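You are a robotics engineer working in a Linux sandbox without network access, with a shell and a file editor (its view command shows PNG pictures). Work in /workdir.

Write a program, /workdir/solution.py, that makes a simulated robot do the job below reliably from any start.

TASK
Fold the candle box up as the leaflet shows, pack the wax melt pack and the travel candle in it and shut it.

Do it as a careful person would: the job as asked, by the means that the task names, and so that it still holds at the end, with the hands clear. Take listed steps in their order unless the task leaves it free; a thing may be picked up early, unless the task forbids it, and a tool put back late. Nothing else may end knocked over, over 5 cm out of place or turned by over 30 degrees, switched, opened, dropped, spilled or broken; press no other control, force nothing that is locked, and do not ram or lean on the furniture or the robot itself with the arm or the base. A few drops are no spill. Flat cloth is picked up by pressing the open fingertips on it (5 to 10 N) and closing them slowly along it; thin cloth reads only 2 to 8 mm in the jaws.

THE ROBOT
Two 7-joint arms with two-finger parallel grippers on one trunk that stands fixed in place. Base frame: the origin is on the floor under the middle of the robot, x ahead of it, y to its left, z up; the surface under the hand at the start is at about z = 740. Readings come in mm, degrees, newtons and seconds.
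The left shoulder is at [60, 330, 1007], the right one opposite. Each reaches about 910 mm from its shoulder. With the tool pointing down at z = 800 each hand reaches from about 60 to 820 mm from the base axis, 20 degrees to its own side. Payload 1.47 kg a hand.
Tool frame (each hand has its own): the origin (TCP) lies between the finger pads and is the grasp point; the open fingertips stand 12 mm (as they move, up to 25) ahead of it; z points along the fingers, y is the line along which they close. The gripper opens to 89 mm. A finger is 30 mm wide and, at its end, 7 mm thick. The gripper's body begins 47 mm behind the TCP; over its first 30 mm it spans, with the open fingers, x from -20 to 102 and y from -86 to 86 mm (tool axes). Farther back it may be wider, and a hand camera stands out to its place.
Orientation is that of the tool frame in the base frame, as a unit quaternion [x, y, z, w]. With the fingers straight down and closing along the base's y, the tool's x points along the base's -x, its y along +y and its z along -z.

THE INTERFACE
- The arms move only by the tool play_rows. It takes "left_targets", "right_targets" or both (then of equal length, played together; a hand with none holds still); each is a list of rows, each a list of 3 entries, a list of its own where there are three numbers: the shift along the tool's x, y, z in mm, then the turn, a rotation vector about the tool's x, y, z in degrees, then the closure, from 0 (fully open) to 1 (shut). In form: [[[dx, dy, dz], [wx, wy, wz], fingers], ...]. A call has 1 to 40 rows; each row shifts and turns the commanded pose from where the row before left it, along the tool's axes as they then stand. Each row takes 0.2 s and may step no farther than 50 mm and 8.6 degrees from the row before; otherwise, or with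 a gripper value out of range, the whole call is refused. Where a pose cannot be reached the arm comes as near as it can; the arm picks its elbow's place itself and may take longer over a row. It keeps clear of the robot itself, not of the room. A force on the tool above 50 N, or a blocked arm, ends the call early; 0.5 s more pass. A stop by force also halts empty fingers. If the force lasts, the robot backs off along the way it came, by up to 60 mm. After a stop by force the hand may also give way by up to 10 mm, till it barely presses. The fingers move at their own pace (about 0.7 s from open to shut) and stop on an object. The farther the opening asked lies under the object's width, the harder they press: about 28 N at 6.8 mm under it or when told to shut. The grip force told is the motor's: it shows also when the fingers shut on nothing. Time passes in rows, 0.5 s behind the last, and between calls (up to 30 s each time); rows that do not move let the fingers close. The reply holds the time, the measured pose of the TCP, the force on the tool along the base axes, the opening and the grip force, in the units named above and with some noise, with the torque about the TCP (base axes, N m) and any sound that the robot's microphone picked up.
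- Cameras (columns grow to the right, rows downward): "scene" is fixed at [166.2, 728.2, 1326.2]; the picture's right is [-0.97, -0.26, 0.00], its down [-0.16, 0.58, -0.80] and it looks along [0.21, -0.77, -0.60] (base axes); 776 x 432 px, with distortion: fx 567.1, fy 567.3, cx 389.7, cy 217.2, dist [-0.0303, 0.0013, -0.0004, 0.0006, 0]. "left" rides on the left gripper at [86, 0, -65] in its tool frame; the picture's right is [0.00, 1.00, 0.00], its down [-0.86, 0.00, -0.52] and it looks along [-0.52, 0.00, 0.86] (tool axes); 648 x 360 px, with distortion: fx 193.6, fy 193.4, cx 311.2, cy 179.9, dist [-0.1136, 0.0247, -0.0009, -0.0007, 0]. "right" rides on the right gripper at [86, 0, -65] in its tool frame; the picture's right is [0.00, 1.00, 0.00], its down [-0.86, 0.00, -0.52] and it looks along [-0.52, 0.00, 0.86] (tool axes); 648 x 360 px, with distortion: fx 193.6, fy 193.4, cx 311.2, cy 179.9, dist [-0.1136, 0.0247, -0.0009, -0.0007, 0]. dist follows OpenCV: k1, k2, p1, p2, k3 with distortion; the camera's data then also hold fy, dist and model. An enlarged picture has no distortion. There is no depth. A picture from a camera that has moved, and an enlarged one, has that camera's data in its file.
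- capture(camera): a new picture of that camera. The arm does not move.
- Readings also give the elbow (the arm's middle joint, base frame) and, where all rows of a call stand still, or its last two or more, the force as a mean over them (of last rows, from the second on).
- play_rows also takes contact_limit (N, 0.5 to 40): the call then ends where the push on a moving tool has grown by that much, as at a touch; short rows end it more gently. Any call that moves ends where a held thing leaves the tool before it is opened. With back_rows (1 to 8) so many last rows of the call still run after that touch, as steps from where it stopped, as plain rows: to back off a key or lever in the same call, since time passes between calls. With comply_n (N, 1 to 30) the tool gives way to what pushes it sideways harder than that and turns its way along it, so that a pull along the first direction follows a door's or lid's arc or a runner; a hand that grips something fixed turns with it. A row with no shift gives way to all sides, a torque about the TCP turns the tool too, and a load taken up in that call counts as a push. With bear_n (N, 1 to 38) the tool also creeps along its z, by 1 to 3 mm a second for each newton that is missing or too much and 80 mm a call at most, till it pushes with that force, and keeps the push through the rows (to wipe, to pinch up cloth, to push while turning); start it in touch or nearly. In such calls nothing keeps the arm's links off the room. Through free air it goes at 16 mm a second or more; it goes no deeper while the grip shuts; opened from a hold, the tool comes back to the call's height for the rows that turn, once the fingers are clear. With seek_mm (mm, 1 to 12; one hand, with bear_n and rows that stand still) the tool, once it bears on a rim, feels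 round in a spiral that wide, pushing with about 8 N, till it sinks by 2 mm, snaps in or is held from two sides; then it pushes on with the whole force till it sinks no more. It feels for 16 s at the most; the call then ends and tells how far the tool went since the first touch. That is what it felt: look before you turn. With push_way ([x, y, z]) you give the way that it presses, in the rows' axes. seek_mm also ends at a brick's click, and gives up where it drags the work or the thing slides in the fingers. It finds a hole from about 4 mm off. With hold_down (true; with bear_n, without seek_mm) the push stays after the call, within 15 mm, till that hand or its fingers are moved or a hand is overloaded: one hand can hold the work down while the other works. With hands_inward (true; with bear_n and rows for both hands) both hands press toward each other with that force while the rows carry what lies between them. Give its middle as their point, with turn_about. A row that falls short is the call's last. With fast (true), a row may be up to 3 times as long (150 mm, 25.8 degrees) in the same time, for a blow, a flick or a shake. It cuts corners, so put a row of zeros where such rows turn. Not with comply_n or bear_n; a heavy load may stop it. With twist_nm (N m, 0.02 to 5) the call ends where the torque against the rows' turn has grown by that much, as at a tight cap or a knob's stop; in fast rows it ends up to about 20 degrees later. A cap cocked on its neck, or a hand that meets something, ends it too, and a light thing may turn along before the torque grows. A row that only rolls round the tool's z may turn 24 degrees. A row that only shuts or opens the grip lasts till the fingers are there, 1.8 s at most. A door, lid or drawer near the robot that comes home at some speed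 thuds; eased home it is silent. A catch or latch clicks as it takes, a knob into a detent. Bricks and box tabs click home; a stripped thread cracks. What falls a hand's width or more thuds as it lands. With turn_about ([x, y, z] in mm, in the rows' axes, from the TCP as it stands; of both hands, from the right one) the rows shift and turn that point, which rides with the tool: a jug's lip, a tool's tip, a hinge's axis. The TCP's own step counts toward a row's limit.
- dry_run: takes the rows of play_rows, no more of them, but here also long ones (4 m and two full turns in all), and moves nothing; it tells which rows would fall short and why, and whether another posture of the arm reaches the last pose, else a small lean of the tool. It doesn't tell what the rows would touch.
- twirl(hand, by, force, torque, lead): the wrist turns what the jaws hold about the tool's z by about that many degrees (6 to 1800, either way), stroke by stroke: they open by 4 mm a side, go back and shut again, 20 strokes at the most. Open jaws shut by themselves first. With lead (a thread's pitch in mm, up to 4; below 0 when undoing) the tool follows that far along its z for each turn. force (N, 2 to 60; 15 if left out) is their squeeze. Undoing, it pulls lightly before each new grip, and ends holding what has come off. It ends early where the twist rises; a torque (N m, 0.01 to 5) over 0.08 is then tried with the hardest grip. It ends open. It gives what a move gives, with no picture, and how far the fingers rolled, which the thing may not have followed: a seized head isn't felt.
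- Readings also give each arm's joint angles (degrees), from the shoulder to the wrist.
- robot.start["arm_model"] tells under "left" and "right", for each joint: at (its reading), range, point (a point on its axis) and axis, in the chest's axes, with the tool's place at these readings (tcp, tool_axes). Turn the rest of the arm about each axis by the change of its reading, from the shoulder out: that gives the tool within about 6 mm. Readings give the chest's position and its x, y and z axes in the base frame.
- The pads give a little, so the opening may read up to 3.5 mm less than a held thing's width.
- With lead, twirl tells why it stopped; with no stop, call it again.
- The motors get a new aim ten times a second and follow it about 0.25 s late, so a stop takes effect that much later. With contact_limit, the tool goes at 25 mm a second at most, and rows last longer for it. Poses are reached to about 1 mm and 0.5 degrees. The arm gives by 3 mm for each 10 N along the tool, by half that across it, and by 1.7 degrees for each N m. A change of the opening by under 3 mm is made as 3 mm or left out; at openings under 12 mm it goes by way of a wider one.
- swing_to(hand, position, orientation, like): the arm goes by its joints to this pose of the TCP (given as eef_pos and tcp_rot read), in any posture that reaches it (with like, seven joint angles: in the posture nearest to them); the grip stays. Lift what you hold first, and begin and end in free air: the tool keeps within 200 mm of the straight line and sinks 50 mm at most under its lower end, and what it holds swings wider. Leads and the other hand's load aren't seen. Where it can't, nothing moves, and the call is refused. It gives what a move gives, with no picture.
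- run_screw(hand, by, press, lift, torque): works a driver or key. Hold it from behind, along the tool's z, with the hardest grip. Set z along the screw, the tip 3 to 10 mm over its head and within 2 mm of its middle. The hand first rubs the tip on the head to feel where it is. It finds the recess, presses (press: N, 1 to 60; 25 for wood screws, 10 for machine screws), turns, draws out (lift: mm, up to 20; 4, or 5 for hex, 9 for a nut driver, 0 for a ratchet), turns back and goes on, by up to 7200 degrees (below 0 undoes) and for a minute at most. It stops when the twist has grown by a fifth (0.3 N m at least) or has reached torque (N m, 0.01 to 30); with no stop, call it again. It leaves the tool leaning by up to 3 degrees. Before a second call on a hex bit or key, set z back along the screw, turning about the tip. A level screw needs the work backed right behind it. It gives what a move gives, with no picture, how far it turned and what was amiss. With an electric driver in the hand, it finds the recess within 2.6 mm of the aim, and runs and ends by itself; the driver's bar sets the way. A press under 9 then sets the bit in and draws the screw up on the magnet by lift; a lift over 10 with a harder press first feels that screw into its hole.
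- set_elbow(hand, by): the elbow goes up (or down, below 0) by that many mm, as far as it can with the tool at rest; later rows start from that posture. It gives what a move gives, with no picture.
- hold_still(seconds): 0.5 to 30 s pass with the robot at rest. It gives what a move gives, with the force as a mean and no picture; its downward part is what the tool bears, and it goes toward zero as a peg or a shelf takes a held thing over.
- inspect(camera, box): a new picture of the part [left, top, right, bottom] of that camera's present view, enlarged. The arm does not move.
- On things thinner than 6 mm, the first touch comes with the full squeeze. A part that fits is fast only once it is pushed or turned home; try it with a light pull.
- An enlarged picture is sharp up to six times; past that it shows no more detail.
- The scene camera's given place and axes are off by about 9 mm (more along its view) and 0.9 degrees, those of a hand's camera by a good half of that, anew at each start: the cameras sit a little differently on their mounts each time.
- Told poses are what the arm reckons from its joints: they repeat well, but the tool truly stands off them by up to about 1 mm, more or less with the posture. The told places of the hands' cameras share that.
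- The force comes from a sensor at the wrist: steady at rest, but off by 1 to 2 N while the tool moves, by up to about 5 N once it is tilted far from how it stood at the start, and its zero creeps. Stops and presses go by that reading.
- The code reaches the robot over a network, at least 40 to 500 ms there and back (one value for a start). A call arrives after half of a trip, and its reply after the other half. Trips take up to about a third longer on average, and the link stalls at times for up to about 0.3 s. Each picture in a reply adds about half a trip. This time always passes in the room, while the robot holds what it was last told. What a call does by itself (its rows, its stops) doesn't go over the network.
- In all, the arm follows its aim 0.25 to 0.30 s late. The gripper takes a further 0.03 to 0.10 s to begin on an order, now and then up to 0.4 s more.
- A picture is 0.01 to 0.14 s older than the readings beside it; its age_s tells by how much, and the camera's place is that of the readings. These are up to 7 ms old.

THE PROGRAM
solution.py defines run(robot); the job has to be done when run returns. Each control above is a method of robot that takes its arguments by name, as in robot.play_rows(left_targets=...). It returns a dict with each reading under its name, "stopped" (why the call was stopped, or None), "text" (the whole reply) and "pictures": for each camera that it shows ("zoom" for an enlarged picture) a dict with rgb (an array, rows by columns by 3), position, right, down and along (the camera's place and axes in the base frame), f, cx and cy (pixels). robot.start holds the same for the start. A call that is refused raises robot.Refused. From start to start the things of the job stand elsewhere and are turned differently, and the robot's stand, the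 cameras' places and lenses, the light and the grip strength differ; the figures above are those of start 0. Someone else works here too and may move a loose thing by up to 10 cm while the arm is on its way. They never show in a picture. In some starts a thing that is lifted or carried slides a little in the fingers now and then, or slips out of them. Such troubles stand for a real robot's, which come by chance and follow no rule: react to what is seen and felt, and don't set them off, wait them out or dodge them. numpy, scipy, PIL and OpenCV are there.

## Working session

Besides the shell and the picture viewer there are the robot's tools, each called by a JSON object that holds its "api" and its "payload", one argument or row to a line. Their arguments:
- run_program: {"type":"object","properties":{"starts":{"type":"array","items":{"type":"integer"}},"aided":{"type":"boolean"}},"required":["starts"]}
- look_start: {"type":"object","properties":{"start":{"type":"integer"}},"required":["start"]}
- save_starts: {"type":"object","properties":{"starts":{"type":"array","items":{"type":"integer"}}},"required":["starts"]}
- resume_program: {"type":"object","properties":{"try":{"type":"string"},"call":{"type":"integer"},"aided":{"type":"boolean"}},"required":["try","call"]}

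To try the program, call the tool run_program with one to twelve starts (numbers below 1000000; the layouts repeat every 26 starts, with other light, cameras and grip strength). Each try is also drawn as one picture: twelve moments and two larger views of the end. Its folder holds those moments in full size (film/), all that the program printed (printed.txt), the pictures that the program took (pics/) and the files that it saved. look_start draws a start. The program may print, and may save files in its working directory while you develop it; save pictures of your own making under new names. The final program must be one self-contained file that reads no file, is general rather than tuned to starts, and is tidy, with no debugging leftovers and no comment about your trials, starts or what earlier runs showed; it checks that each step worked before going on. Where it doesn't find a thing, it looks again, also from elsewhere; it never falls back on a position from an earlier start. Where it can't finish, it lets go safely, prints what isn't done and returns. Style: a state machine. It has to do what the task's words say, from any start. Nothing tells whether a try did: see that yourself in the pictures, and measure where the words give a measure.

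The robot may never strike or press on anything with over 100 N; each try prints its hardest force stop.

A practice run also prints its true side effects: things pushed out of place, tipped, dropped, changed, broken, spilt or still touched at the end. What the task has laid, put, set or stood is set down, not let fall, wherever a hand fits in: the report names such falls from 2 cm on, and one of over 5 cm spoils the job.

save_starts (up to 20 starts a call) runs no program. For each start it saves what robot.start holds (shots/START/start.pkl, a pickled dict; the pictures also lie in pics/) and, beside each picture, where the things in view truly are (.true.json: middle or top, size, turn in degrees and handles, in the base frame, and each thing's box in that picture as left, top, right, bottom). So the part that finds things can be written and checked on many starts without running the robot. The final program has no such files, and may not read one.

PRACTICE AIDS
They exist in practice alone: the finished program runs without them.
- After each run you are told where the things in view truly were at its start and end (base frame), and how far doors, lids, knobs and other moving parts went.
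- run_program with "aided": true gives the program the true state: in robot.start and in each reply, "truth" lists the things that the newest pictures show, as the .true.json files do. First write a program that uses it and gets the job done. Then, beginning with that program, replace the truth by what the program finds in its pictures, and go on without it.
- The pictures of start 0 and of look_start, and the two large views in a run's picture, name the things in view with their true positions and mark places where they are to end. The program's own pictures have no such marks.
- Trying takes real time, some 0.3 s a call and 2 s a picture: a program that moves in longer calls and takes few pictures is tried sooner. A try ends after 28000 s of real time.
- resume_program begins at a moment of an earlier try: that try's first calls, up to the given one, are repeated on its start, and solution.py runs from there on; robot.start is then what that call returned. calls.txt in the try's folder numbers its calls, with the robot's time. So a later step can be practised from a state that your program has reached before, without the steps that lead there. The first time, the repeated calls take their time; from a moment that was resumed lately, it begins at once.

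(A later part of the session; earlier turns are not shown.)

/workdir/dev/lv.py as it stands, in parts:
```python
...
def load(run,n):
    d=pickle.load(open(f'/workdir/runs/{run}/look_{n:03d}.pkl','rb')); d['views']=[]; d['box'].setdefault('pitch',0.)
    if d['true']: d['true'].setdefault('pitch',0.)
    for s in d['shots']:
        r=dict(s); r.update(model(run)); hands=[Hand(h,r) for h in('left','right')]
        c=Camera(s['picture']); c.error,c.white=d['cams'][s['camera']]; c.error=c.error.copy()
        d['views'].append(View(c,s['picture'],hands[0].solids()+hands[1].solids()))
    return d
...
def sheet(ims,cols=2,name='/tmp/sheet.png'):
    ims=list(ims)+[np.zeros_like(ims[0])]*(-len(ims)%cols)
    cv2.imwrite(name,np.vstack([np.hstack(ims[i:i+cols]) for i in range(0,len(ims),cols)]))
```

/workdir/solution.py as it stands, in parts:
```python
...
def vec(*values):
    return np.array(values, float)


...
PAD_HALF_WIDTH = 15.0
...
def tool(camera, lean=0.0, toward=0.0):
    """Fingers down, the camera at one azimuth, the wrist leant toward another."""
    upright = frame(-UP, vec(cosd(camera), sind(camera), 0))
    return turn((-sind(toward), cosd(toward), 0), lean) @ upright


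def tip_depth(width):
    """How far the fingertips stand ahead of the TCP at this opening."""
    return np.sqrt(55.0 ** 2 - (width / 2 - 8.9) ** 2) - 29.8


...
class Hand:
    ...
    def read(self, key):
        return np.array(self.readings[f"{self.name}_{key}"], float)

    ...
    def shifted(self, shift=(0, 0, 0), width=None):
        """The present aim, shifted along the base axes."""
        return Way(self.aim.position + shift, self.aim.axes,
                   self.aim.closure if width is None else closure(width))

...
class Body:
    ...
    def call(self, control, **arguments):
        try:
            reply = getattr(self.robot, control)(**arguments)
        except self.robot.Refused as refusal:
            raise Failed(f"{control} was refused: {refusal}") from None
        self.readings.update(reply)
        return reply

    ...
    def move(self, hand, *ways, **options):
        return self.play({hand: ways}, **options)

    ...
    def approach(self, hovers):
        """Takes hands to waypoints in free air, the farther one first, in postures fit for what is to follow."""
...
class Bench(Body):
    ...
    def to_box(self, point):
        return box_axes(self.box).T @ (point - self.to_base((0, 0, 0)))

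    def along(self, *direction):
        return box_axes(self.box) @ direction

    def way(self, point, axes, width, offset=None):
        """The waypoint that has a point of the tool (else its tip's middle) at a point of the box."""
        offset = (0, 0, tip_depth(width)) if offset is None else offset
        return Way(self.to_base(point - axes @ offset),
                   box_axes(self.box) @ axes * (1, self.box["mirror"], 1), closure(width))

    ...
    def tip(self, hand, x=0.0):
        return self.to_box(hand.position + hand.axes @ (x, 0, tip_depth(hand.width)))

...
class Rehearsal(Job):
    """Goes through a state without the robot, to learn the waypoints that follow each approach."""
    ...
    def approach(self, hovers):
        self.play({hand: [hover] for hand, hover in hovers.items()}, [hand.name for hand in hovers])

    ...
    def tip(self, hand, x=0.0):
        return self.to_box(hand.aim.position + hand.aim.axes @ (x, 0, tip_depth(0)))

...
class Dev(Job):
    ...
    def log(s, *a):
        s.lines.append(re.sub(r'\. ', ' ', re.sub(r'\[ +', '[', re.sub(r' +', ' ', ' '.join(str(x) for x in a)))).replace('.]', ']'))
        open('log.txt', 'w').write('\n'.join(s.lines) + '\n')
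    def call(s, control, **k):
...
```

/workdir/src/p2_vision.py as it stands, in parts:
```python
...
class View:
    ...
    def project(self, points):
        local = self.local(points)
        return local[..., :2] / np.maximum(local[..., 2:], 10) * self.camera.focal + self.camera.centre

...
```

```bash
cd /workdir && cat dev/v.py dev/top.py dev/lv.py | head -80; ls shots/2 shots/2/pics; python - <<'E'
import json
for n in (2,4,25):
    d=json.load(open(f'shots/{n}/pics/000_scene.true.json'))
    for t in (d if isinstance(d,list) else d.get('things',d)):
        if 'shirt' in t['name'] or t['name']=='candle box': print(n,t)
E
```

```text
import sys; sys.path.insert(0,'/workdir/dev')
from ev import *
ims=[]
for a in sys.argv[1:]:
    run,n=a.split(':'); d=load(run,int(n)); b=B(d)
    try: b.locate(*d.get('forms',()),**(d['loose'] or {}))
    except Failed: pass
    for v in d['views']: ims.append(show(v,box_solids(b.last.box)))
    print(a,{k:round(v) for k,v in b.last.box.items() if abs(v)>1},'\n   true',d['true'] and {k:round(v) for k,v in d['true'].items() if abs(v)>1})
sheet(ims)
"top.py RUN_startS looks... : plan views round the shirt/box of given looks"
import sys,pickle,cv2,numpy as np
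exec(open('/workdir/src/p1_base.py').read()+open('/workdir/src/p2_vision.py').read())
tiles=[]
for a in sys.argv[1:]:
    run,k=a.split(':'); d=pickle.load(open(f'/workdir/runs/{run}/look_{int(k):03d}.pkl','rb'))
    for s in d['shots']:
        im=np.array(s['picture']['rgb']).astype(np.uint8).copy(); im=np.clip(im*(200/np.percentile(im,90)),0,255).astype(np.uint8)
        cv2.putText(im,f"{a} {d['state']} {s['camera']}",(5,14),0,.45,(255,0,0),1); tiles.append(im)
while len(tiles)%2: tiles.append(0*tiles[0])
cv2.imwrite('/tmp/sheet.png',np.vstack([np.hstack(tiles[i:i+2]) for i in range(0,len(tiles),2)])[...,::-1])
"load look pickles: from lv import *; L=load(run,n)"
import pickle,glob,os,sys,time
exec(open('/workdir/src/p1_base.py').read()+open('/workdir/src/p2_vision.py').read()+open('/workdir/src/p3_job.py').read())
np.set_printoptions(precision=1,suppress=True,linewidth=200)
_m={}
def model(run):
    if run not in _m: _m[run]=pickle.load(open(sorted(glob.glob(f'/workdir/runs/{run}/state_*.pkl'))[0],'rb'))['model']
    return _m[run]
def load(run,n):
    d=pickle.load(open(f'/workdir/runs/{run}/look_{n:03d}.pkl','rb')); d['views']=[]; d['box'].setdefault('pitch',0.)
    if d['true']: d['true'].setdefault('pitch',0.)
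    for s in d['shots']:
        r=dict(s); r.update(model(run)); hands=[Hand(h,r) for h in('left','right')]
        c=Camera(s['picture']); c.error,c.white=d['cams'][s['camera']]; c.error=c.error.copy()
        d['views'].append(View(c,s['picture'],hands[0].solids()+hands[1].solids()))
    return d
def show(view,solids=None,extra=None,crop=True,scale=1.6):
    im=np.clip(view.rgb*190,0,255).astype(np.uint8)[...,::-1].copy(); im[~view.seen]=(im[~view.seen]*.5).astype(np.uint8)+np.uint8([40,0,0])
    im=cv2.resize(im,None,fx=scale,fy=scale,interpolation=cv2.INTER_CUBIC)
    if solids is not None:
        rows=view.outline(solids)
        if len(rows):
            px=view.trace(np.vstack(solids),rows); off,tell=view.edges(px,rows[:,3:],3)
            for p,o,t in zip(px,off,tell): cv2.circle(im,tuple(((p+.5)*scale-.5).round().astype(int)),1,(0,200,0) if t and abs(o)<1.8 else (0,0,255) if t else (255,128,0),-1)
    for s in extra or []: cv2.polylines(im,[cv2.convexHull(((view.project(s)+.5)*scale).astype(np.int32))],True,(255,0,255),1)
    if crop and solids is not None:
        c=np.clip(view.project(np.vstack(solids)),0,CANVAS); c=(c.min(0)+c.max(0))/2*scale; w,h=640,440
        x=int(np.clip(c[0]-w/2,0,im.shape[1]-w)); y=int(np.clip(c[1]-h/2,0,im.shape[0]-h)); im=im[y:y+h,x:x+w]
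    return im
def sheet(ims,cols=2,name='/tmp/sheet.png'):
    ims=list(ims)+[np.zeros_like(ims[0])]*(-len(ims)%cols)
    cv2.imwrite(name,np.vstack([np.hstack(ims[i:i+cols]) for i in range(0,len(ims),cols)]))
shots/2:
pics
start.pkl

shots/2/pics:
000_left.json
000_left.png
000_left.true.json
000_right.json
000_right.png
000_right.true.json
000_scene.json
000_scene.png
000_scene.true.json
2 {'name': 'candle box', 'centre': [404.0, 38.0, 742.0], 'size': [138.0, 128.0, 3.0], 'yaw': 15.0, 'tilt': 0, 'foot_top_z': [740.0, 743.0], 'box': [320, 217, 408, 302]}
2 {'name': 'yellow t-shirt', 'centre': [390.0, 336.0, 768.0], 'corners': [[299.0, 414.0, 753.0], [374.0, 226.0, 751.0], [506.0, 288.0, 747.0], [395.0, 436.0, 777.0]], 'top_z': 813.0, 'own_corners': [[327.0, 354.0, 742.0], [356.0, 267.0, 741.0], [386.0, 240.0, 741.0], [346.0, 418.0, 741.0]], 'lies_open': 0.21, 'neck': [490.0, 315.0, 742.0], 'box': [207, 304, 304, 421]}
4 {'name': 'candle box', 'centre': [486.0, 121.0, 742.0], 'size': [138.0, 128.0, 3.0], 'yaw': -2.0, 'tilt': 0, 'foot_top_z': [740.0, 743.0], 'box': [319, 180, 404, 268]}
4 {'name': 'yellow t-shirt', 'centre': [440.0, 436.0, 768.0], 'corners': [[349.0, 514.0, 753.0], [428.0, 325.0, 753.0], [556.0, 388.0, 747.0], [444.0, 536.0, 778.0]], 'top_z': 813.0, 'own_corners': [[377.0, 454.0, 742.0], [406.0, 367.0, 742.0], [435.0, 340.0, 741.0], [396.0, 518.0, 741.0]], 'lies_open': 0.2, 'neck': [540.0, 415.0, 742.0], 'box': [128, 158, 251, 268]}
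25 {'name': 'candle box', 'centre': [381.0, 40.0, 742.0], 'size': [138.0, 128.0, 3.0], 'yaw': 19.0, 'tilt': 0, 'foot_top_z': [740.0, 744.0], 'box': [334, 209, 410, 289]}
25 {'name': 'yellow t-shirt', 'centre': [390.0, 336.0, 768.0], 'corners': [[299.0, 414.0, 753.0], [377.0, 226.0, 752.0], [506.0, 288.0, 747.0], [395.0, 436.0, 778.0]], 'top_z': 813.0, 'own_corners': [[327.0, 354.0, 742.0], [356.0, 266.0, 742.0], [385.0, 240.0, 741.0], [346.0, 418.0, 741.0]], 'lies_open': 0.2, 'neck': [490.0, 315.0, 742.0], 'box': [162, 157, 282, 259]}
```

```bash
cd /workdir && python - <<'E'
import sys; sys.path.insert(0,'dev')
from lv import *
ims=[]
for run,ns in (('065_start28',(2,3,9)),('065_start30',(2,3,9)),('065_start51',(2,3,10))):
  for n in ns:
    d=load(run,n); v=d['views'][0]
    st=pickle.load(open(sorted(glob.glob(f'runs/{run}/state_*.pkl'))[2],'rb'))
    p=v.project(np.array([st['snag']]))[0]
    im=np.clip(v.rgb*190,0,255).astype(np.uint8)[...,::-1].copy()
    x,y=int(p[0]),int(p[1]); w=55
    im=cv2.copyMakeBorder(im,200,200,200,200,0)[y+200-w*3//4:y+200+w*3//4,x+200-w:x+200+w]
    im=cv2.resize(im,(440,330),interpolation=cv2.INTER_CUBIC); cv2.putText(im,f'{run}:{n}',(5,14),0,.5,(255,0,0),1); ims.append(im)
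sheet(ims,3)
E
```

```text
(no output)
```

View /tmp/sheet.png

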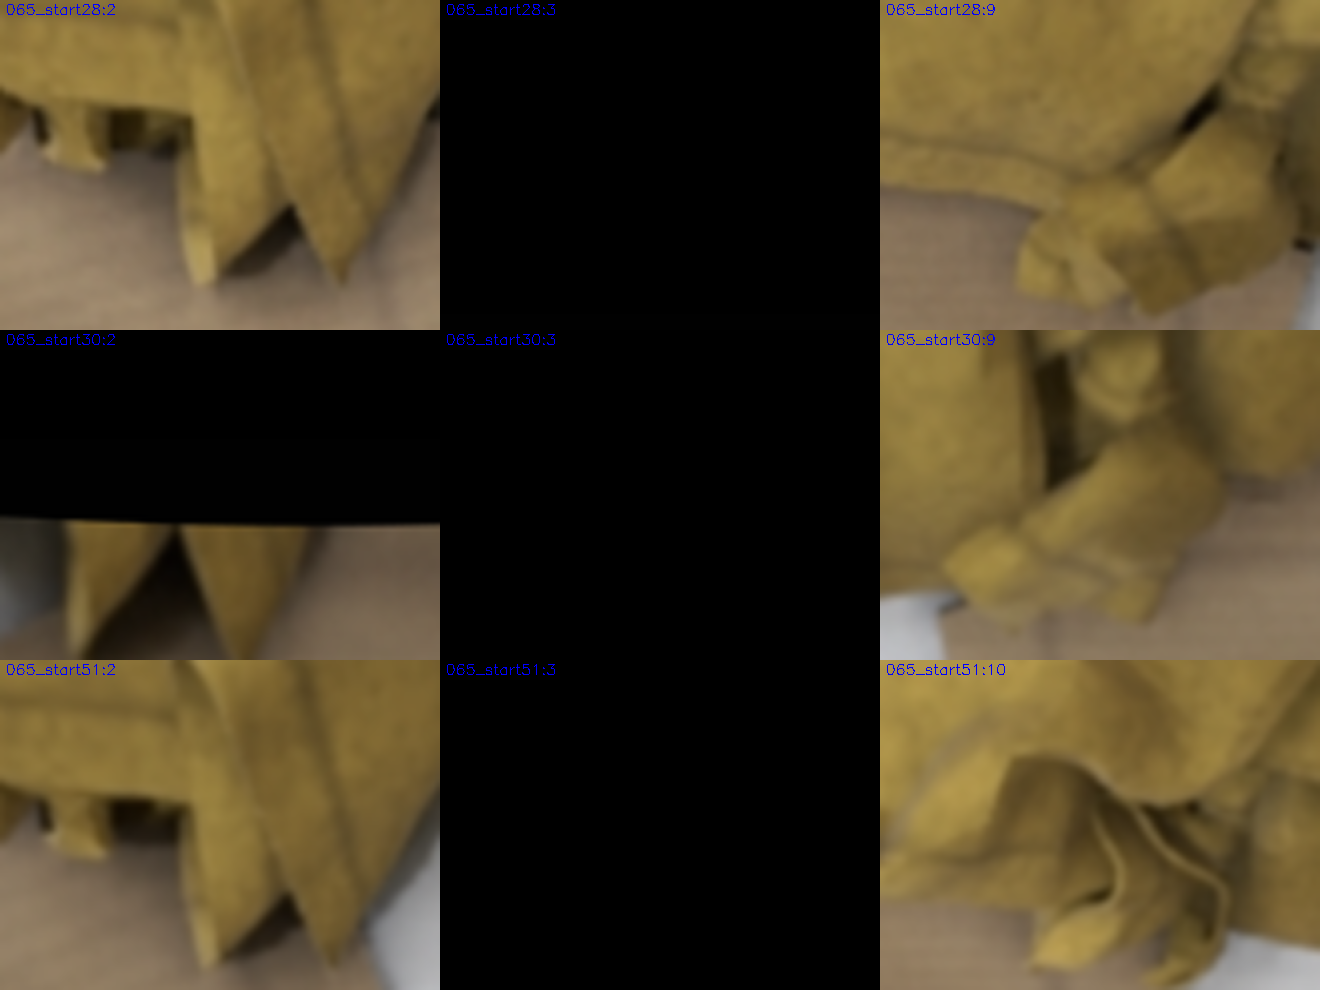

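```bash
cd /workdir && python dev/top.py 065_start28:3 065_start28:9 065_start30:3 065_start51:3
```

```text
(no output)
```

View /tmp/sheet.png

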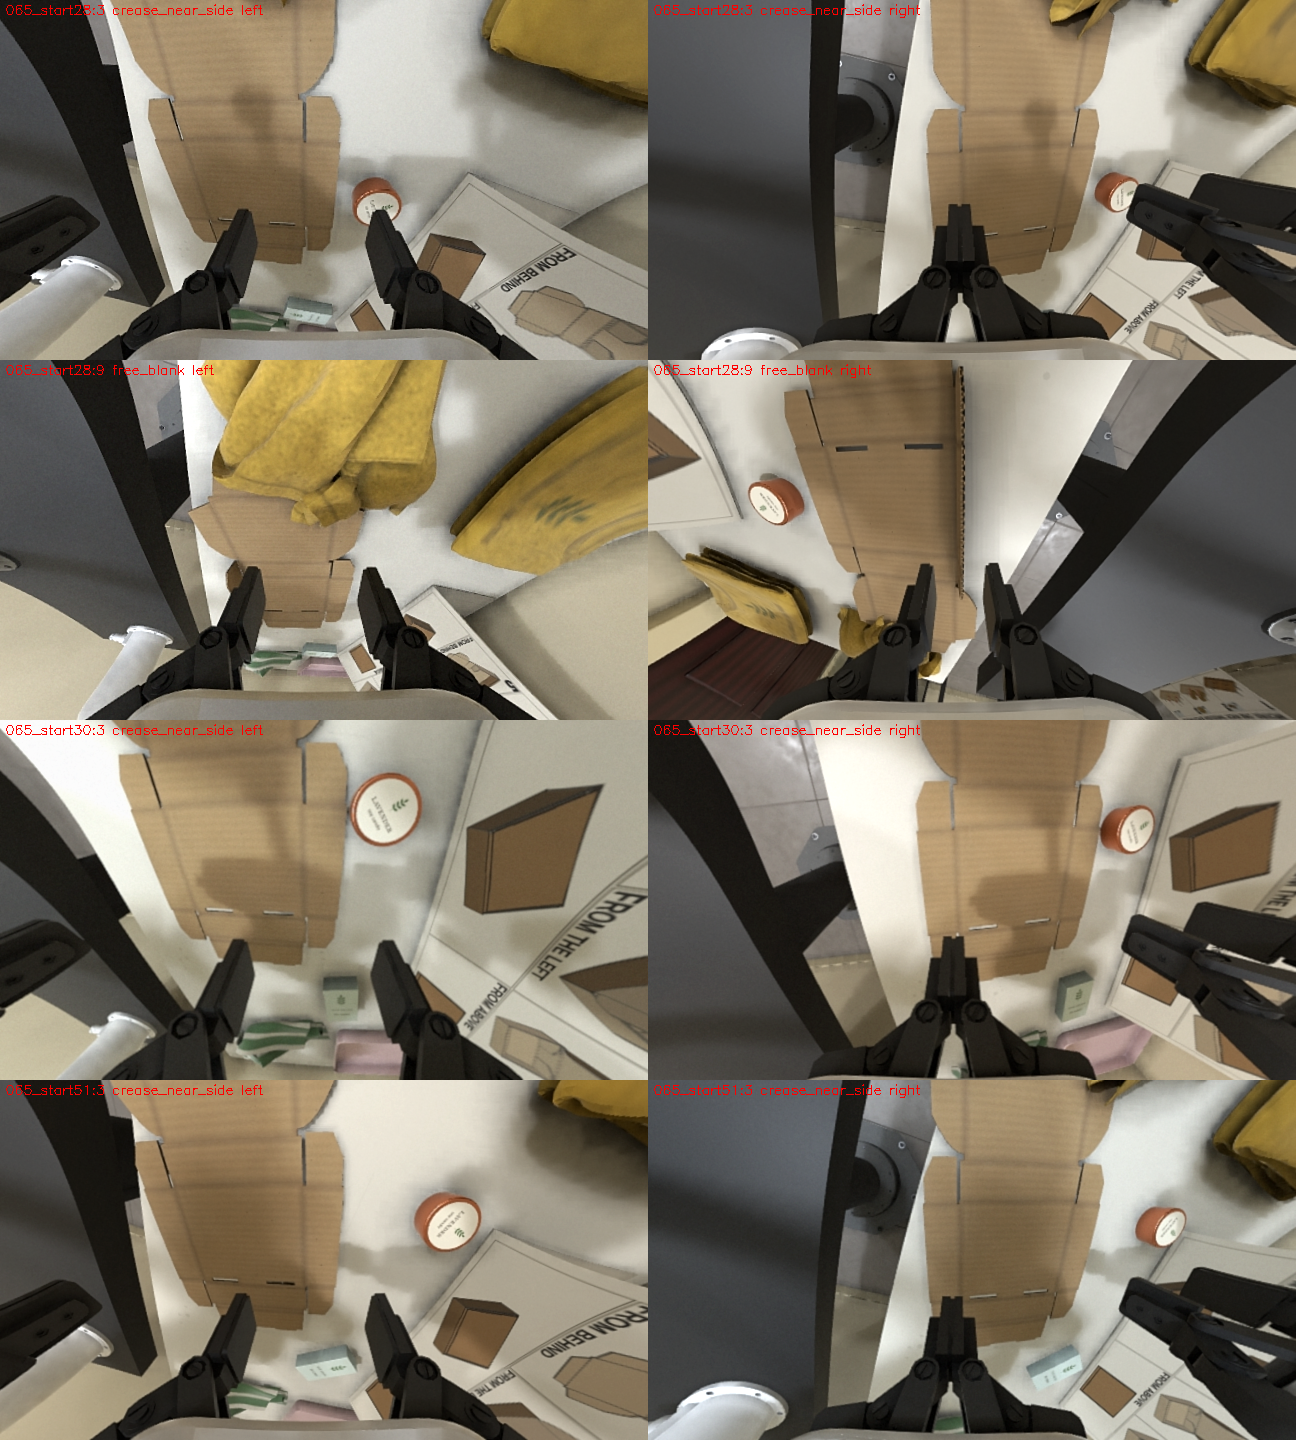

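```bash
cd /workdir && grep -n "def " src/p2_vision.py; sed -n '/^def work_area/,$p' src/p2_vision.py; cat src/build.sh; cat dev/brief.sh; sed -n 1,88p src/fake.py
```

```text
15:def symmetric(*half):
19:def box_panels():
31:        def flipped(*points):
47:def prism(outline, height):
56:def box_axes(box):
61:def box_solids(box):
83:def rings(*sizes):
96:def wall_form(front, top, inner, sides, ears):
101:def lid_form(back, lid, wings, flap):
123:    def __init__(self, picture):
137:    def __init__(self, camera, picture, solids):
162:    def local(self, points):
167:    def project(self, points):
171:    def sample(self, image, points):
175:    def lookup(image, pixels):
179:    def draw(self, solids):
187:    def outline(self, solids):
211:    def trace(self, corners, rows):
216:    def edges(self, pixels, normals, span):
234:def climb(score, guess, steps, rounds):
250:def find_blank(views):
267:def match_box(views, box, steps):
271:    def score(trial):
280:def fit_box(views, box, spread, cameras=(), spans=(9, 6, 4, 3, 3)):
324:def placed(shape, place):
328:def find_item(item, views, region, base=TABLE):
336:    def overlap(place):
367:def cloth_plan(views):
374:def work_area(views, box):
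391:def find_snag(views, box):
def work_area(views, box):
    """The x of the table's front edge, and the y of the cloths on both sides of the blank."""
    middle = np.abs(PLAN[0, :, 1] - box["y"]) < 250
    steps = 0
    for view in views:
        light = view.sample(view.light, PLAN)
        seen = cv2.erode(view.sample(view.seen & ~view.card, PLAN), np.ones((5, 5))) > 0.99
        steps = steps + (np.clip(light[2:] - light[:-2], -0.3, 0.3) * (seen[2:] & seen[:-2]))[:, middle]
    ahead = PLAN[1:-1, 0, 0]
    edge = ahead[np.argmax(steps.sum(axis=1) * (ahead < box["x"]))]
    band = (PLAN[:, 0, 0] > edge + 20) & (PLAN[:, 0, 0] < edge + 220)
    taken = PLAN[0, cloth_plan(views)[band].sum(axis=0) >= 4, 1]
    right = max(taken[taken < box["y"] - 100], default=box["y"] - 320)
    left = min(taken[taken > box["y"] + 100], default=box["y"] + 320)
    return edge, right, left


def find_snag(views, box):
    """Where to pinch a cloth that lies on the blank's end; None if the blank is free."""
    card = np.zeros(PLAN.shape[:2], np.uint8)
    for solid in box_solids(box):
        cells = np.round((solid - PLAN[0, 0])[:, 1::-1] / CELL).astype(np.int32)
        cv2.fillConvexPoly(card, cv2.convexHull(cells), 1)
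    cloth = np.uint8(cloth_plan(views))
    solid = CELL * cv2.distanceTransform(cloth, cv2.DIST_L2, 5) >= 12
    distance = CELL * (cv2.distanceTransform(1 - card, cv2.DIST_L2, 5) - cv2.distanceTransform(card, cv2.DIST_L2, 5))
    if not solid.any() or distance[solid].min() > 18:
        return None
    return PLAN[solid & (distance < distance[solid].min() + 5)].mean(axis=0)
#!/bin/sh
# build.sh final | build.sh "truth=True, stop='x'"
cd /workdir/src
cat p1_base.py p2_vision.py p3_job.py > ../solution.py
if [ "$1" != final ]; then cat dev_tail.py >> ../solution.py; echo "CONFIG = dict($1)" >> ../solution.py; fi
python -m py_compile ../solution.py
# brief.sh RUN : states, failures, ends
for d in /workdir/runs/$1_*; do echo "$(basename $d): $(grep -E '^==|FAILED|^end|Error|wall clock' $d/log.txt | sed -E 's/^== //; s/ t[0-9]+ real[0-9]+//; s/^end (real[0-9]+).*/\1/; s/fold_//; s/crease_/c_/; s/_side//' | tr '\n' ' ' | cut -c1-${2:-900})"; done
"kinematic-only robot: checks reach, strain and code paths for the layouts"
import sys,pickle,json,glob,os
os.makedirs('/tmp/fake',exist_ok=True); os.chdir('/tmp/fake')
exec(open('/workdir/src/p1_base.py').read()+open('/workdir/src/p2_vision.py').read()+open('/workdir/src/p3_job.py').read())
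import traceback
OFF=len((open('/workdir/src/p1_base.py').read()+open('/workdir/src/p2_vision.py').read()).split('\n'))-1
np.set_printoptions(precision=0,suppress=True,linewidth=200)
tp=pickle.load(open('/workdir/dev/trueposes.pkl','rb'))
EDGE=[200,250,250,300,300,250,300,200,300,250,250,250,200,200,300,300,350,350,250,200,300,300,300,250,350,250]
class Fake:
    class Refused(Exception): pass
    def __init__(s,n):
        s.start=pickle.load(open(f'/workdir/shots/{n}/start.pkl','rb')); s.ch={h:Chain(s.start,h) for h in('left','right')}
        s.q={h:np.array(s.start[h+'_joint angles']) for h in s.ch}; s.w={h:88.8 for h in s.ch}; s.t=0; s.cmd={h:s.ch[h].forward(s.q[h])[:2] for h in s.ch}; s.rec=[]; s.bad=[]
    def reply(s,text=''):
        r=dict(stopped=None,text=text+'click',t=s.t)
        for h in s.ch:
            p,R,_,_=s.ch[h].forward(s.q[h]); r[h+'_eef_pos']=p; r[h+'_tcp_rot']=Rotation.from_matrix(R).as_quat(); r[h+'_joint angles']=s.q[h]; r[h+'_grip_width']=s.w[h]; r[h+'_contact_force']=[0,0,0]
        return r
    def where(s):
        st=traceback.extract_stack(); f=[f for f in st if f.name in ST][-1]; g=[f for f in st if f.name in ST or f.name in ('fold_side','fold_ears','pack','lift_far_edge')][-1]; return f.name,g.lineno-OFF
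    def play_rows(s,**k):
        w=s.where(); n=max(len(k.get(h+'_targets',[])) for h in s.ch); assert n<=40
        for i in range(n):
            for h in s.ch:
                if h+'_targets' not in k: continue
                d,r,g=k[h+'_targets'][i]
                assert np.linalg.norm(d)<=50 and (np.linalg.norm(r)<=8.6 or np.linalg.norm(r[:2])<.02 and np.linalg.norm(d)<.02),(d,r)
                p,R=s.cmd[h]; s.cmd[h]=(p+R@d,R@Rotation.from_rotvec(r,degrees=True).as_matrix()); s.w[h]=88.8*(1-g)
                q=s.ch[h].solve(Way(*s.cmd[h],0),s.q[h])
                if q is None: s.bad.append((*w,h))
                else: s.q[h]=q
            s.rec.append((*w,s.q['left'].copy(),s.q['right'].copy(),s.w['left'],s.w['right']))
        s.t+=.2*n+.8; return s.reply()
    def hold_still(s,seconds): s.t+=seconds+.3; return s.reply()
    def swing_to(s,hand,position,orientation,like):
        w=s.where(); q0=s.q[hand]
        for t in np.linspace(0,1,12)[1:]:
            s.q[hand]=q0+t*(np.array(like)-q0); s.rec.append((w[0],-w[1],s.q['left'].copy(),s.q['right'].copy(),s.w['left'],s.w['right']))
        s.q[hand]=np.array(like); s.cmd[hand]=(np.array(position),Rotation.from_quat(orientation).as_matrix()); s.t+=7; s.sw.append([f for f in traceback.extract_stack() if f.name in ST][-1].name+hand[0].upper()); return s.reply()
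ST=[k for k,f in vars(Job).items() if callable(f) and f.__code__.co_argcount==1 and k not in('packing_step','free_place','in_the_way')]
import time
class J(Job):
    TRIES=2
    def __getattribute__(s,k): return (lambda:'done') if k==os.environ.get('STOP') else object.__getattribute__(s,k)
    def locate(s,*f,**k):
        if f:
            s.nc=getattr(s,'nc',0)+1; s.box.update([WALL_LOCKED,FLAP_OUTSIDE,WINGS_IN,{**FLAP_IN,'lid':85},{**FLAP_IN,'lid':92}][s.nc-1])
        return []
    def check_packed(s,*a): pass
    def look_for_snag(s): s.snag=None
    def look(s,*h): return []
    def require(s,*a): pass
    def push(s,h): return vec(0,0,-50)
    def feel(s,hand,way_at,depth,*a): s.move(hand,way_at(depth)); return depth
    def seek(s,*a): pass
    def survey(s):
        c,yaw=tp[s.n]; s.box.update(x=c[0],y=c[1],yaw=yaw); m=s.box['mirror']=1 if cosd(yaw)<0 else -1
        for sw in(175,270): s.spread_hands(c[0],c[1],sw)
        s.front,s.rear=s.hands[::m]; T={}
        for f in glob.glob(f'/workdir/shots/{s.n}/pics/*.true.json'):
            j=json.load(open(f))
            for t in (j if isinstance(j,list) else j.get('things',j.get('truth',[]))): T[t['name']]=t
        ry={0:86,17:86,22:86,11:36,20:36,9:T['wax melt pack']['centre'][1]+160}.get(s.n) or T['yellow t-shirt']['centre'][1]-350; mid=ry-24
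        s.right.chain.side_room=s.robot.ch['right'].side_room=509-mid; s.edge=EDGE[s.n]; s.middle=mid; s.cloths=(mid-278,mid+272)
        for it in(WAX,CANDLE): t=T[it.name]; s.places[it.name]=dict(x=t['centre'][0],y=t['centre'][1],z=740,yaw=t['yaw'])
        SN={2:(-35,211),25:(-69,211),4:(37,229),15:(55,-145),5:(-45,-145),3:(0,-140)}
        if s.n in SN: s.snag=s.to_base((*SN[s.n],0))
        elif s.n in(1,12,23): s.snag=vec(s.edge+136,mid+286,740)
        f=os.environ.get('FROM')
        if f:
            s.box.update(s.work_place(400,90,112),near=77,far=77); s.robot.rec.clear()
            if f.startswith(('pack','tuck')): s.box.update(s.work_place(440,130,95),back=46,flap=54,**WALL_LOCKED,**{'near wing':48,'far wing':48}); s.nc=1
            if f.startswith('tuck'): s.packed=[WAX.name,CANDLE.name]; s.box.update(s.free_place())
            if f=='crease_lid': s.nc=1
        return f or 'crease_near_side'
    def make_room(s):
        b=dict(s.box); r=Job.make_room(s)
        if s.unpacked(): print('room',s.n,len(s.packed),round(s.box['x']-b['x']),round(s.box['y']-b['y']))
        return r
    def take_course(s,hand,way,courses):
        if os.environ.get('V'): print(s.robot.where() if 0 else [f.lineno-OFF for f in traceback.extract_stack() if f.name in ST or f.name in('fold_side','fold_ears','pack')][-1],hand.name,way.position,*['\n    %.0f %s'%(c.cost,c.swing and c.swing.posture) for c in courses[:int(os.environ['V'])]])
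        Job.take_course(s,hand,way,courses)
def find_item(*a,**k): return None
Hand.width=property(lambda s: float(s.read('grip_width'))+(4 if 45<s.read('grip_width')<51 else 0))
for n in map(int,sys.argv[1:]):
    r=Fake(n); r.sw=[]; j=J(r); j.n=n; j.run()
    pickle.dump(dict(rec=r.rec,bad=r.bad,sw=r.sw,t=r.t,middle=j.middle,mirror=j.box['mirror']),open(f'/tmp/fake/rec{n}.pkl','wb'))
```

{"api": "save_starts", "payload": {
  "starts": [54,80,106,132,56,82,108,134,77,103,129,155]
}}

```text
shots/54: start.pkl, pics/000_scene.true.json, pics/000_right.true.json, pics/000_left.true.json
shots/80: start.pkl, pics/000_scene.true.json, pics/000_right.true.json, pics/000_left.true.json
shots/106: start.pkl, pics/000_scene.true.json, pics/000_right.true.json, pics/000_left.true.json
shots/132: start.pkl, pics/000_scene.true.json, pics/000_right.true.json, pics/000_left.true.json
shots/56: start.pkl, pics/000_scene.true.json, pics/000_right.true.json, pics/000_left.true.json
shots/82: start.pkl, pics/000_scene.true.json, pics/000_right.true.json, pics/000_left.true.json
shots/108: start.pkl, pics/000_scene.true.json, pics/000_right.true.json, pics/000_left.true.json
shots/134: start.pkl, pics/000_scene.true.json, pics/000_right.true.json, pics/000_left.true.json
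shots/77: start.pkl, pics/000_scene.true.json, pics/000_right.true.json, pics/000_left.true.json
shots/103: start.pkl, pics/000_scene.true.json, pics/000_right.true.json, pics/000_left.true.json
shots/129: start.pkl, pics/000_scene.true.json, pics/000_right.true.json, pics/000_left.true.json
shots/155: start.pkl, pics/000_scene.true.json, pics/000_right.true.json, pics/000_left.true.json
```

```bash
cd /workdir && python - <<'E'
import pickle,json
m={}
for n in [54,80,106,132,56,82,108,134,77,103,129,155]:
    s=pickle.load(open(f'shots/{n}/start.pkl','rb')); m[n]=round(float(s['pictures']['left']['f'])+float(s['pictures']['right']['cx'])*7,3)
    d=json.load(open(f'shots/{n}/pics/000_scene.true.json'))
    for t in (d if isinstance(d,list) else d.get('things',d)):
        if t['name']=='candle box': print(n,m[n],t['centre'],t['yaw'],end=' ')
        if 'shirt' in t['name']: print(t['own_corners'][1:3],end=' ')
    print()
json.dump(m,open('dev/startkeys.json','w'))
E
cat > dev/exp_peel.py <<'E'

import json
def start_number(s):
    p = s.robot.start['pictures']; key = float(p['left']['f']) + float(p['right']['cx']) * 7
    m = json.load(open('/workdir/dev/startkeys.json')); return int(min(m, key=lambda n: abs(m[n] - key)))
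def corners(s, tag=''):
    t = s.truth.get('yellow t-shirt')
    if t: s.log('    corners', tag, *[s.to_box(vec(*c)).round().astype(int) for c in t['own_corners']], 'mid', vec(*t['centre']).round().astype(int))
def snap(s, name):
    for h in s.hands:
        r = s.call('capture', camera=h.name); cv2.imwrite(f'x_{name}_{h.name}.png', np.array(r['pictures'][h.name]['rgb']).astype(np.uint8)[..., ::-1])
def peel(s):
    n = start_number(s); v = (n // 26 - 2) % 4; s.log('START', n, 'variant', v)
    left, right = s.hands; x, y, _ = s.to_box(s.snag); s.script = []
    def over_cloth(height, width): return s.way((x, y, height), tool(90, 12, 90), width)
    def over_lid(height): return s.way((np.clip(x, -45, 45), y - 55, height), tool(-90, 25, -90), 0, (PAD_HALF_WIDTH, 0, tip_depth(0)))
    s.approach({left: over_cloth(120, 60), right: over_lid(110)})
    s.log('snag', x, y); corners(s)
    s.move(left, over_cloth(45, 60)); s.move(left, over_cloth(5, 60), contact_limit=6, step=4)
    height = s.tip(left)[2]
    s.move(left, *(over_cloth(height, width) for width in (50, 40, 30, 20, 10, 0, 0))); corners(s)
    s.move(right, over_lid(30)); s.move(right, over_lid(0), contact_limit=3, step=3)
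    d = s.along(*[(0, 0, 1), (0, .6, .8), (0, 0, 1), (np.sign(x) * .6, 0, .8)][v]); side = s.along(1, 0, 0); most = 0; gone = 0
    while gone < 100:
        f = -left.force @ d; most = max(most, f)
        if f > 36 or left.width < .8: break
        step = 10 if f < 3 else 5; gone += step
        ways = [left.shifted(step * d)]
        if v == 2 and f > 8: ways += [left.shifted(step * d + k * side) for k in (14, -14, 0)]
        s.move(left, *ways, step=4); corners(s, gone)
    snap(s, 'up'); s.log('MOST', most)
    return 'done'
Dev.crease_near_side = peel
Rehearsal.plan = lambda s, state: None
E
sh src/build.sh "truth=False, tries=1" && cat dev/exp_peel.py >> solution.py && python -m py_compile solution.py
```

```text
54 2372.0 [404.0, 38.0, 742.0] 15.0 [[356.0, 267.0, 741.0], [386.0, 240.0, 741.0]] 
80 2372.0 [404.0, 38.0, 742.0] 15.0 
106 2372.0 [404.0, 38.0, 742.0] 15.0 
132 2372.0 [404.0, 38.0, 742.0] 15.0 [[356.0, 267.0, 741.0], [386.0, 240.0, 741.0]] 
56 2372.0 [486.0, 121.0, 742.0] -2.0 
82 2372.0 [486.0, 121.0, 742.0] -2.0 [[406.0, 367.0, 742.0], [435.0, 340.0, 741.0]] 
108 2372.0 [486.0, 121.0, 742.0] -2.0 [[406.0, 367.0, 742.0], [435.0, 340.0, 741.0]] 
134 2372.0 [486.0, 121.0, 742.0] -2.0 [[406.0, 367.0, 742.0], [435.0, 340.0, 741.0]] 
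77 2372.0 [381.0, 40.0, 742.0] 19.0 [[356.0, 266.0, 742.0], [385.0, 240.0, 741.0]] Traceback (most recent call last):
  File "<stdin>", line 8, in <module>
KeyError: 'own_corners'
```

```bash
cd /workdir && python - <<'E'
import pickle,json,numpy as np
m={}
for n in [54,80,106,132,56,82,108,134,77,103,129,155]:
    s=pickle.load(open(f'shots/{n}/start.pkl','rb')); m[n]=[float(v) for c in ('left','right','scene') for v in np.array(s['pictures'][c]['rgb']).mean((0,1))]
    print(n,np.round(m[n]),s['left_eef_pos'])
json.dump(m,open('dev/startkeys.json','w'))
s=open('dev/exp_peel.py').read()
s=s.replace("key = float(p['left']['f']) + float(p['right']['cx']) * 7","key = np.concatenate([np.array(p[c]['rgb']).mean((0, 1)) for c in ('left', 'right', 'scene')])").replace("abs(m[n] - key)","np.abs(m[n] - key).sum()")
s=s.replace("if t: s.log(","if t and 'own_corners' in t: s.log(")
open('dev/exp_peel.py','w').write(s)
E
sh src/build.sh "truth=False, tries=1" && cat dev/exp_peel.py >> solution.py && python -m py_compile solution.py
```

```text
54 [117. 113.  99. 133. 125. 107. 123. 120. 110.] [449.8, 196.4, 1002.2]
80 [130. 116.  99. 139. 124. 100. 141. 129. 114.] [366.4, 137.2, 1080.3]
106 [112. 108.  99. 141. 129. 111. 133. 129. 116.] [374.3, 115.6, 1082.5]
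132 [123. 112.  93. 128. 115.  97. 125. 117. 106.] [442.2, 136.4, 986.6]
56 [127. 120. 108. 132. 120. 105. 116. 114. 105.] [411.2, 211.1, 1064.5]
82 [117. 101.  81. 152. 136. 113. 131. 118. 103.] [373.0, 273.6, 1070.1]
108 [123. 118. 104. 148. 136. 116. 129. 123. 106.] [382.8, 260.1, 1083.6]
134 [148. 134. 113. 105. 100.  87. 156. 135. 117.] [442.9, 298.1, 1038.0]
77 [111. 106.  94. 123. 116. 105. 114. 111. 104.] [459.7, 272.1, 1009.1]
103 [134. 119. 100. 139. 115.  93. 127. 121. 107.] [400.3, 230.8, 1072.9]
129 [111. 100.  86. 139. 119.  99. 111. 108. 100.] [480.1, 292.5, 1037.8]
155 [144. 130. 107. 137. 133. 117. 131. 122. 110.] [453.6, 243.8, 1074.5]
```

{"api": "run_program", "payload": {
  "starts": [54,80,106,132,56,82,108,134,77,103,129,155],
  "aided": true
}}

```text
start 54: the program ran to its end; ended at 66 s after 35 calls; force stops 0; side effects: candle box lid is still touched; class tee is still touched; picture: runs/067_start54/film.png
truly, at the start (base frame, mm): candle box middle [404.0, 38.0, 742.0], turned 15.0 degrees; wax melt pack middle [552.0, -231.0, 752.0], turned 91.0 degrees; candle box inside top [404.0, 40.0, 743.0], turned 15.0 degrees; travel candle middle [553.0, 74.0, 754.0], turned -53.0 degrees; candle box right lid wing middle [437.0, 218.0, 743.0], turned to -0.0 degrees (shut 90.0, open 0.0); candle box right back ear middle [468.0, 141.0, 742.0], turned to -0.0 degrees (shut 90.0, open 0.0); candle box lid middle [362.0, 195.0, 743.0], turned to 0.2 degrees (shut 90.0, open 0.0); yellow t-shirt middle [390.0, 336.0, 768.0], its own corners (two of the hem, then the upper outer ends) [[327.0, 354.0, 742.0], [356.0, 267.0, 741.0], [386.0, 240.0, 741.0], [346.0, 418.0, 741.0]], the middle of its top edge [490.0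, 315.0, 742.0], 21% lying open; candle box back wall middle [382.0, 119.0, 742.0], turned to 0.4 degrees (shut 90.0, open 0.0); candle box lid flap middle [343.0, 266.0, 744.0], turned to -0.0 degrees (shut 90.0, open 0.0); candle box right side middle [490.0, 61.0, 742.0], turned to -0.0 degrees (shut 90.0, open 0.0); candle box left lid wing middle [285.0, 177.0, 743.0], turned to -0.0 degrees (shut 90.0, open 0.0); candle box left back ear middle [297.0, 96.0, 742.0], turned to -0.0 degrees (shut 90.0, open 0.0); candle box inner wall middle [438.0, -87.0, 742.0], turned to 0.0 degrees (shut 90.0, open 0.0); towel middle [419.0, -361.0, 759.0], its own corners [[326.0, -364.0, 741.0], [409.0, -405.0, 741.0], [543.0, -382.0, 741.0], [490.0, -356.0, 772.0]], 20% lying open; candle box wall top middle [432.0, -65.0, 742.0], turned to 0.0 degrees (shut 90.0, open 0.0)
truly, at the end (base frame, mm): candle box middle [406.0, 44.0, 741.0], turned 16.0 degrees; wax melt pack middle [552.0, -231.0, 752.0], turned 91.0 degrees; travel candle middle [553.0, 74.0, 754.0], turned -53.0 degrees; candle box lid middle [361.0, 198.0, 755.0], turned to 13.2 degrees (shut 90.0, open 0.0); candle box right lid wing middle [436.0, 223.0, 756.0], turned to 0.0 degrees (shut 90.0, open 0.0); candle box lid flap middle [341.0, 266.0, 775.0], turned to 13.6 degrees (shut 90.0, open 0.0); candle box back wall middle [382.0, 125.0, 741.0], turned to -0.0 degrees (shut 90.0, open 0.0); candle box right back ear middle [467.0, 149.0, 742.0], turned to 0.1 degrees (shut 90.0, open 0.0); yellow t-shirt middle [387.0, 328.0, 790.0], its own corners (two of the hem, then the upper outer ends) [[320.0, 306.0, 742.0], [381.0, 274.0, 823.0], [383.0, 253.0, 757.0], [346.0, 418.0, 741.0]], the middle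 of its top edge [489.0, 314.0, 742.0], 20% lying open; candle box left lid wing middle [285.0, 179.0, 756.0], turned to -0.0 degrees (shut 90.0, open 0.0); candle box left back ear middle [298.0, 99.0, 742.0], turned to 0.0 degrees (shut 90.0, open 0.0); candle box right side middle [491.0, 69.0, 742.0], turned to 0.0 degrees (shut 90.0, open 0.0); candle box left side middle [321.0, 19.0, 742.0], turned to 0.0 degrees (shut 90.0, open 0.0); candle box front wall middle [429.0, -36.0, 742.0], turned to 0.1 degrees (shut 90.0, open 0.0); candle box right front ear middle [515.0, -13.0, 742.0], turned to 0.1 degrees (shut 90.0, open 0.0); candle box wall top middle [436.0, -58.0, 742.0], turned to 0.0 degrees (shut 90.0, open 0.0)
truly, parts that move: candle box right lid wing turns from 90 (shut) to 0 (open) degrees: -0 at the start, -0 to -0 on the way, 0 at the end; candle box right back ear turns from 90 (shut) to 0 (open) degrees: -0 at the start, -0 to 0.1 on the way, 0.1 at the end; candle box lid turns from 90 (shut) to 0 (open) degrees: 0.2 at the start, -0.3 to 13.3 on the way, 13.2 at the end; candle box back wall turns from 90 (shut) to 0 (open) degrees: 0.4 at the start, -0.1 to 0.4 on the way, -0 at the end; candle box lid flap turns from 90 (shut) to 0 (open) degrees: -0 at the start, -0 to 15.1 on the way, 13.6 at the end; candle box right side turns from 90 (shut) to 0 (open) degrees: -0 at the start, -0 to -0 on the way, 0 at the end; candle box left lid wing turns from 90 (shut) to 0 (open) degrees: -0 at the start, -0 to -0 on the way, -0 at the end; candle box left back ear turns from 90 (shut) to 0 (open) degrees: -0 at the start, -0 to -0 on the way, 0 at the end
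The box is folded, packed and shut.

start 80: the program ran to its end; ended at 54 s after 20 calls; force stops 0; side effects: none; picture: runs/067_start80/film.png
truly, at the start (base frame, mm): candle box middle [404.0, 38.0, 742.0], turned 15.0 degrees; wax melt pack middle [552.0, -231.0, 752.0], turned 91.0 degrees; candle box inside top [404.0, 40.0, 743.0], turned 15.0 degrees; travel candle middle [553.0, 74.0, 754.0], turned -53.0 degrees; candle box back wall middle [382.0, 119.0, 742.0], turned to 0.4 degrees (shut 90.0, open 0.0); candle box lid middle [362.0, 195.0, 743.0], turned to 0.2 degrees (shut 90.0, open 0.0); towel middle [419.0, -361.0, 759.0], its own corners [[326.0, -364.0, 741.0], [409.0, -405.0, 741.0], [543.0, -382.0, 741.0], [490.0, -356.0, 772.0]], 20% lying open; candle box left back ear middle [297.0, 96.0, 742.0], turned to -0.0 degrees (shut 90.0, open 0.0); candle box left lid wing middle [285.0, 177.0, 743.0], turned to -0.0 degrees (shut 90.0, open 0.0); candle box inner wall middle [438.0, -87.0, 742.0], turned to 0.0 degrees (shut 90.0, open 0.0); candle box right back ear middle [468.0, 141.0, 742.0], turned to -0.0 degrees (shut 90.0, open 0.0); candle box right lid wing middle [437.0, 218.0, 743.0], turned to -0.0 degrees (shut 90.0, open 0.0); candle box wall top middle [432.0, -65.0, 742.0], turned to 0.0 degrees (shut 90.0, open 0.0); candle box lid flap middle [343.0, 266.0, 744.0], turned to -0.0 degrees (shut 90.0, open 0.0); candle box left side middle [319.0, 15.0, 742.0], turned to -0.0 degrees (shut 90.0, open 0.0); candle box left front ear middle [341.0, -67.0, 742.0], turned to 0.1 degrees (shut 90.0, open 0.0)
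truly, at the end (base frame, mm): candle box middle [404.0, 38.0, 742.0], turned 15.0 degrees; wax melt pack middle [552.0, -231.0, 752.0], turned 91.0 degrees; candle box inside top [404.0, 40.0, 743.0], turned 15.0 degrees; travel candle middle [553.0, 74.0, 754.0], turned -53.0 degrees; yellow t-shirt middle [390.0, 335.0, 766.0], its own corners (two of the hem, then the upper outer ends) [[326.0, 354.0, 742.0], [370.0, 266.0, 741.0], [385.0, 240.0, 741.0], [346.0, 418.0, 741.0]], the middle of its top edge [490.0, 314.0, 742.0], 21% lying open; candle box lid middle [362.0, 195.0, 743.0], turned to -0.0 degrees (shut 90.0, open 0.0); candle box lid flap middle [342.0, 266.0, 744.0], turned to 0.0 degrees (shut 90.0, open 0.0); candle box right lid wing middle [437.0, 218.0, 743.0], turned to -0.0 degrees (shut 90.0, open 0.0); candle box back wall middle [382.0, 119.0, 742.0], turned to 0.4 degrees (shut 90.0, open 0.0); candle box right back ear middle [468.0, 141.0, 742.0], turned to -0.0 degrees (shut 90.0, open 0.0); candle box left lid wing middle [285.0, 177.0, 743.0], turned to -0.0 degrees (shut 90.0, open 0.0); candle box left back ear middle [297.0, 95.0, 742.0], turned to -0.0 degrees (shut 90.0, open 0.0); candle box right side middle [490.0, 61.0, 742.0], turned to -0.0 degrees (shut 90.0, open 0.0); candle box left side middle [318.0, 15.0, 742.0], turned to -0.0 degrees (shut 90.0, open 0.0); candle box front wall middle [426.0, -43.0, 742.0], turned to 0.1 degrees (shut 90.0, open 0.0); candle box right front ear middle [511.0, -21.0, 742.0], turned to 0.1 degrees (shut 90.0, open 0.0)
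truly, parts that move: candle box back wall turns from 90 (shut) to 0 (open) degrees: 0.4 at the start, 0.4 to 0.4 on the way, 0.4 at the end; candle box lid turns from 90 (shut) to 0 (open) degrees: 0.2 at the start, -0.2 to 0.2 on the way, -0 at the end; candle box left back ear turns from 90 (shut) to 0 (open) degrees: -0 at the start, -0 to -0 on the way, -0 at the end; candle box left lid wing turns from 90 (shut) to 0 (open) degrees: -0 at the start, -0 to -0 on the way, -0 at the end; candle box inner wall turns from 90 (shut) to 0 (open) degrees: 0 at the start, 0 to 0 on the way, 0 at the end; candle box right back ear turns from 90 (shut) to 0 (open) degrees: -0 at the start, -0 to -0 on the way, -0 at the end; candle box right lid wing turns from 90 (shut) to 0 (open) degrees: -0 at the start, -0 to -0 on the way, -0 at the end; candle box wall top turns from 90 (shut) to 0 (open) degrees: 0 at the start, 0 to 0 on the way, 0 at the end
crease_near_side: play_rows was refused: the controller broke the call off; the robot may have moved.
Not done: crease near side and the steps after it.

start 106: the program ran to its end; ended at 73 s after 34 calls; force stops 0; side effects: candle box lid is still touched; class tee is still touched; picture: runs/067_start106/film.png
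truly, at the start (base frame, mm): candle box middle [404.0, 38.0, 742.0], turned 15.0 degrees; wax melt pack middle [552.0, -231.0, 752.0], turned 91.0 degrees; candle box inside top [404.0, 40.0, 743.0], turned 15.0 degrees; travel candle middle [553.0, 74.0, 754.0], turned -53.0 degrees; candle box back wall middle [382.0, 119.0, 742.0], turned to 0.4 degrees (shut 90.0, open 0.0); towel middle [419.0, -361.0, 759.0], its own corners [[326.0, -364.0, 741.0], [409.0, -405.0, 741.0], [543.0, -382.0, 741.0], [490.0, -356.0, 772.0]], 20% lying open; candle box lid middle [362.0, 195.0, 743.0], turned to 0.2 degrees (shut 90.0, open 0.0); candle box left back ear middle [297.0, 96.0, 742.0], turned to -0.0 degrees (shut 90.0, open 0.0); candle box inner wall middle [438.0, -87.0, 742.0], turned to 0.0 degrees (shut 90.0, open 0.0); candle box right back ear middle [468.0, 141.0, 742.0], turned to -0.0 degrees (shut 90.0, open 0.0); candle box left lid wing middle [285.0, 177.0, 743.0], turned to -0.0 degrees (shut 90.0, open 0.0); candle box wall top middle [432.0, -65.0, 742.0], turned to 0.0 degrees (shut 90.0, open 0.0); candle box left side middle [319.0, 15.0, 742.0], turned to -0.0 degrees (shut 90.0, open 0.0); candle box right lid wing middle [437.0, 218.0, 743.0], turned to -0.0 degrees (shut 90.0, open 0.0); candle box left front ear middle [341.0, -67.0, 742.0], turned to 0.1 degrees (shut 90.0, open 0.0); candle box right side middle [490.0, 61.0, 742.0], turned to -0.0 degrees (shut 90.0, open 0.0)
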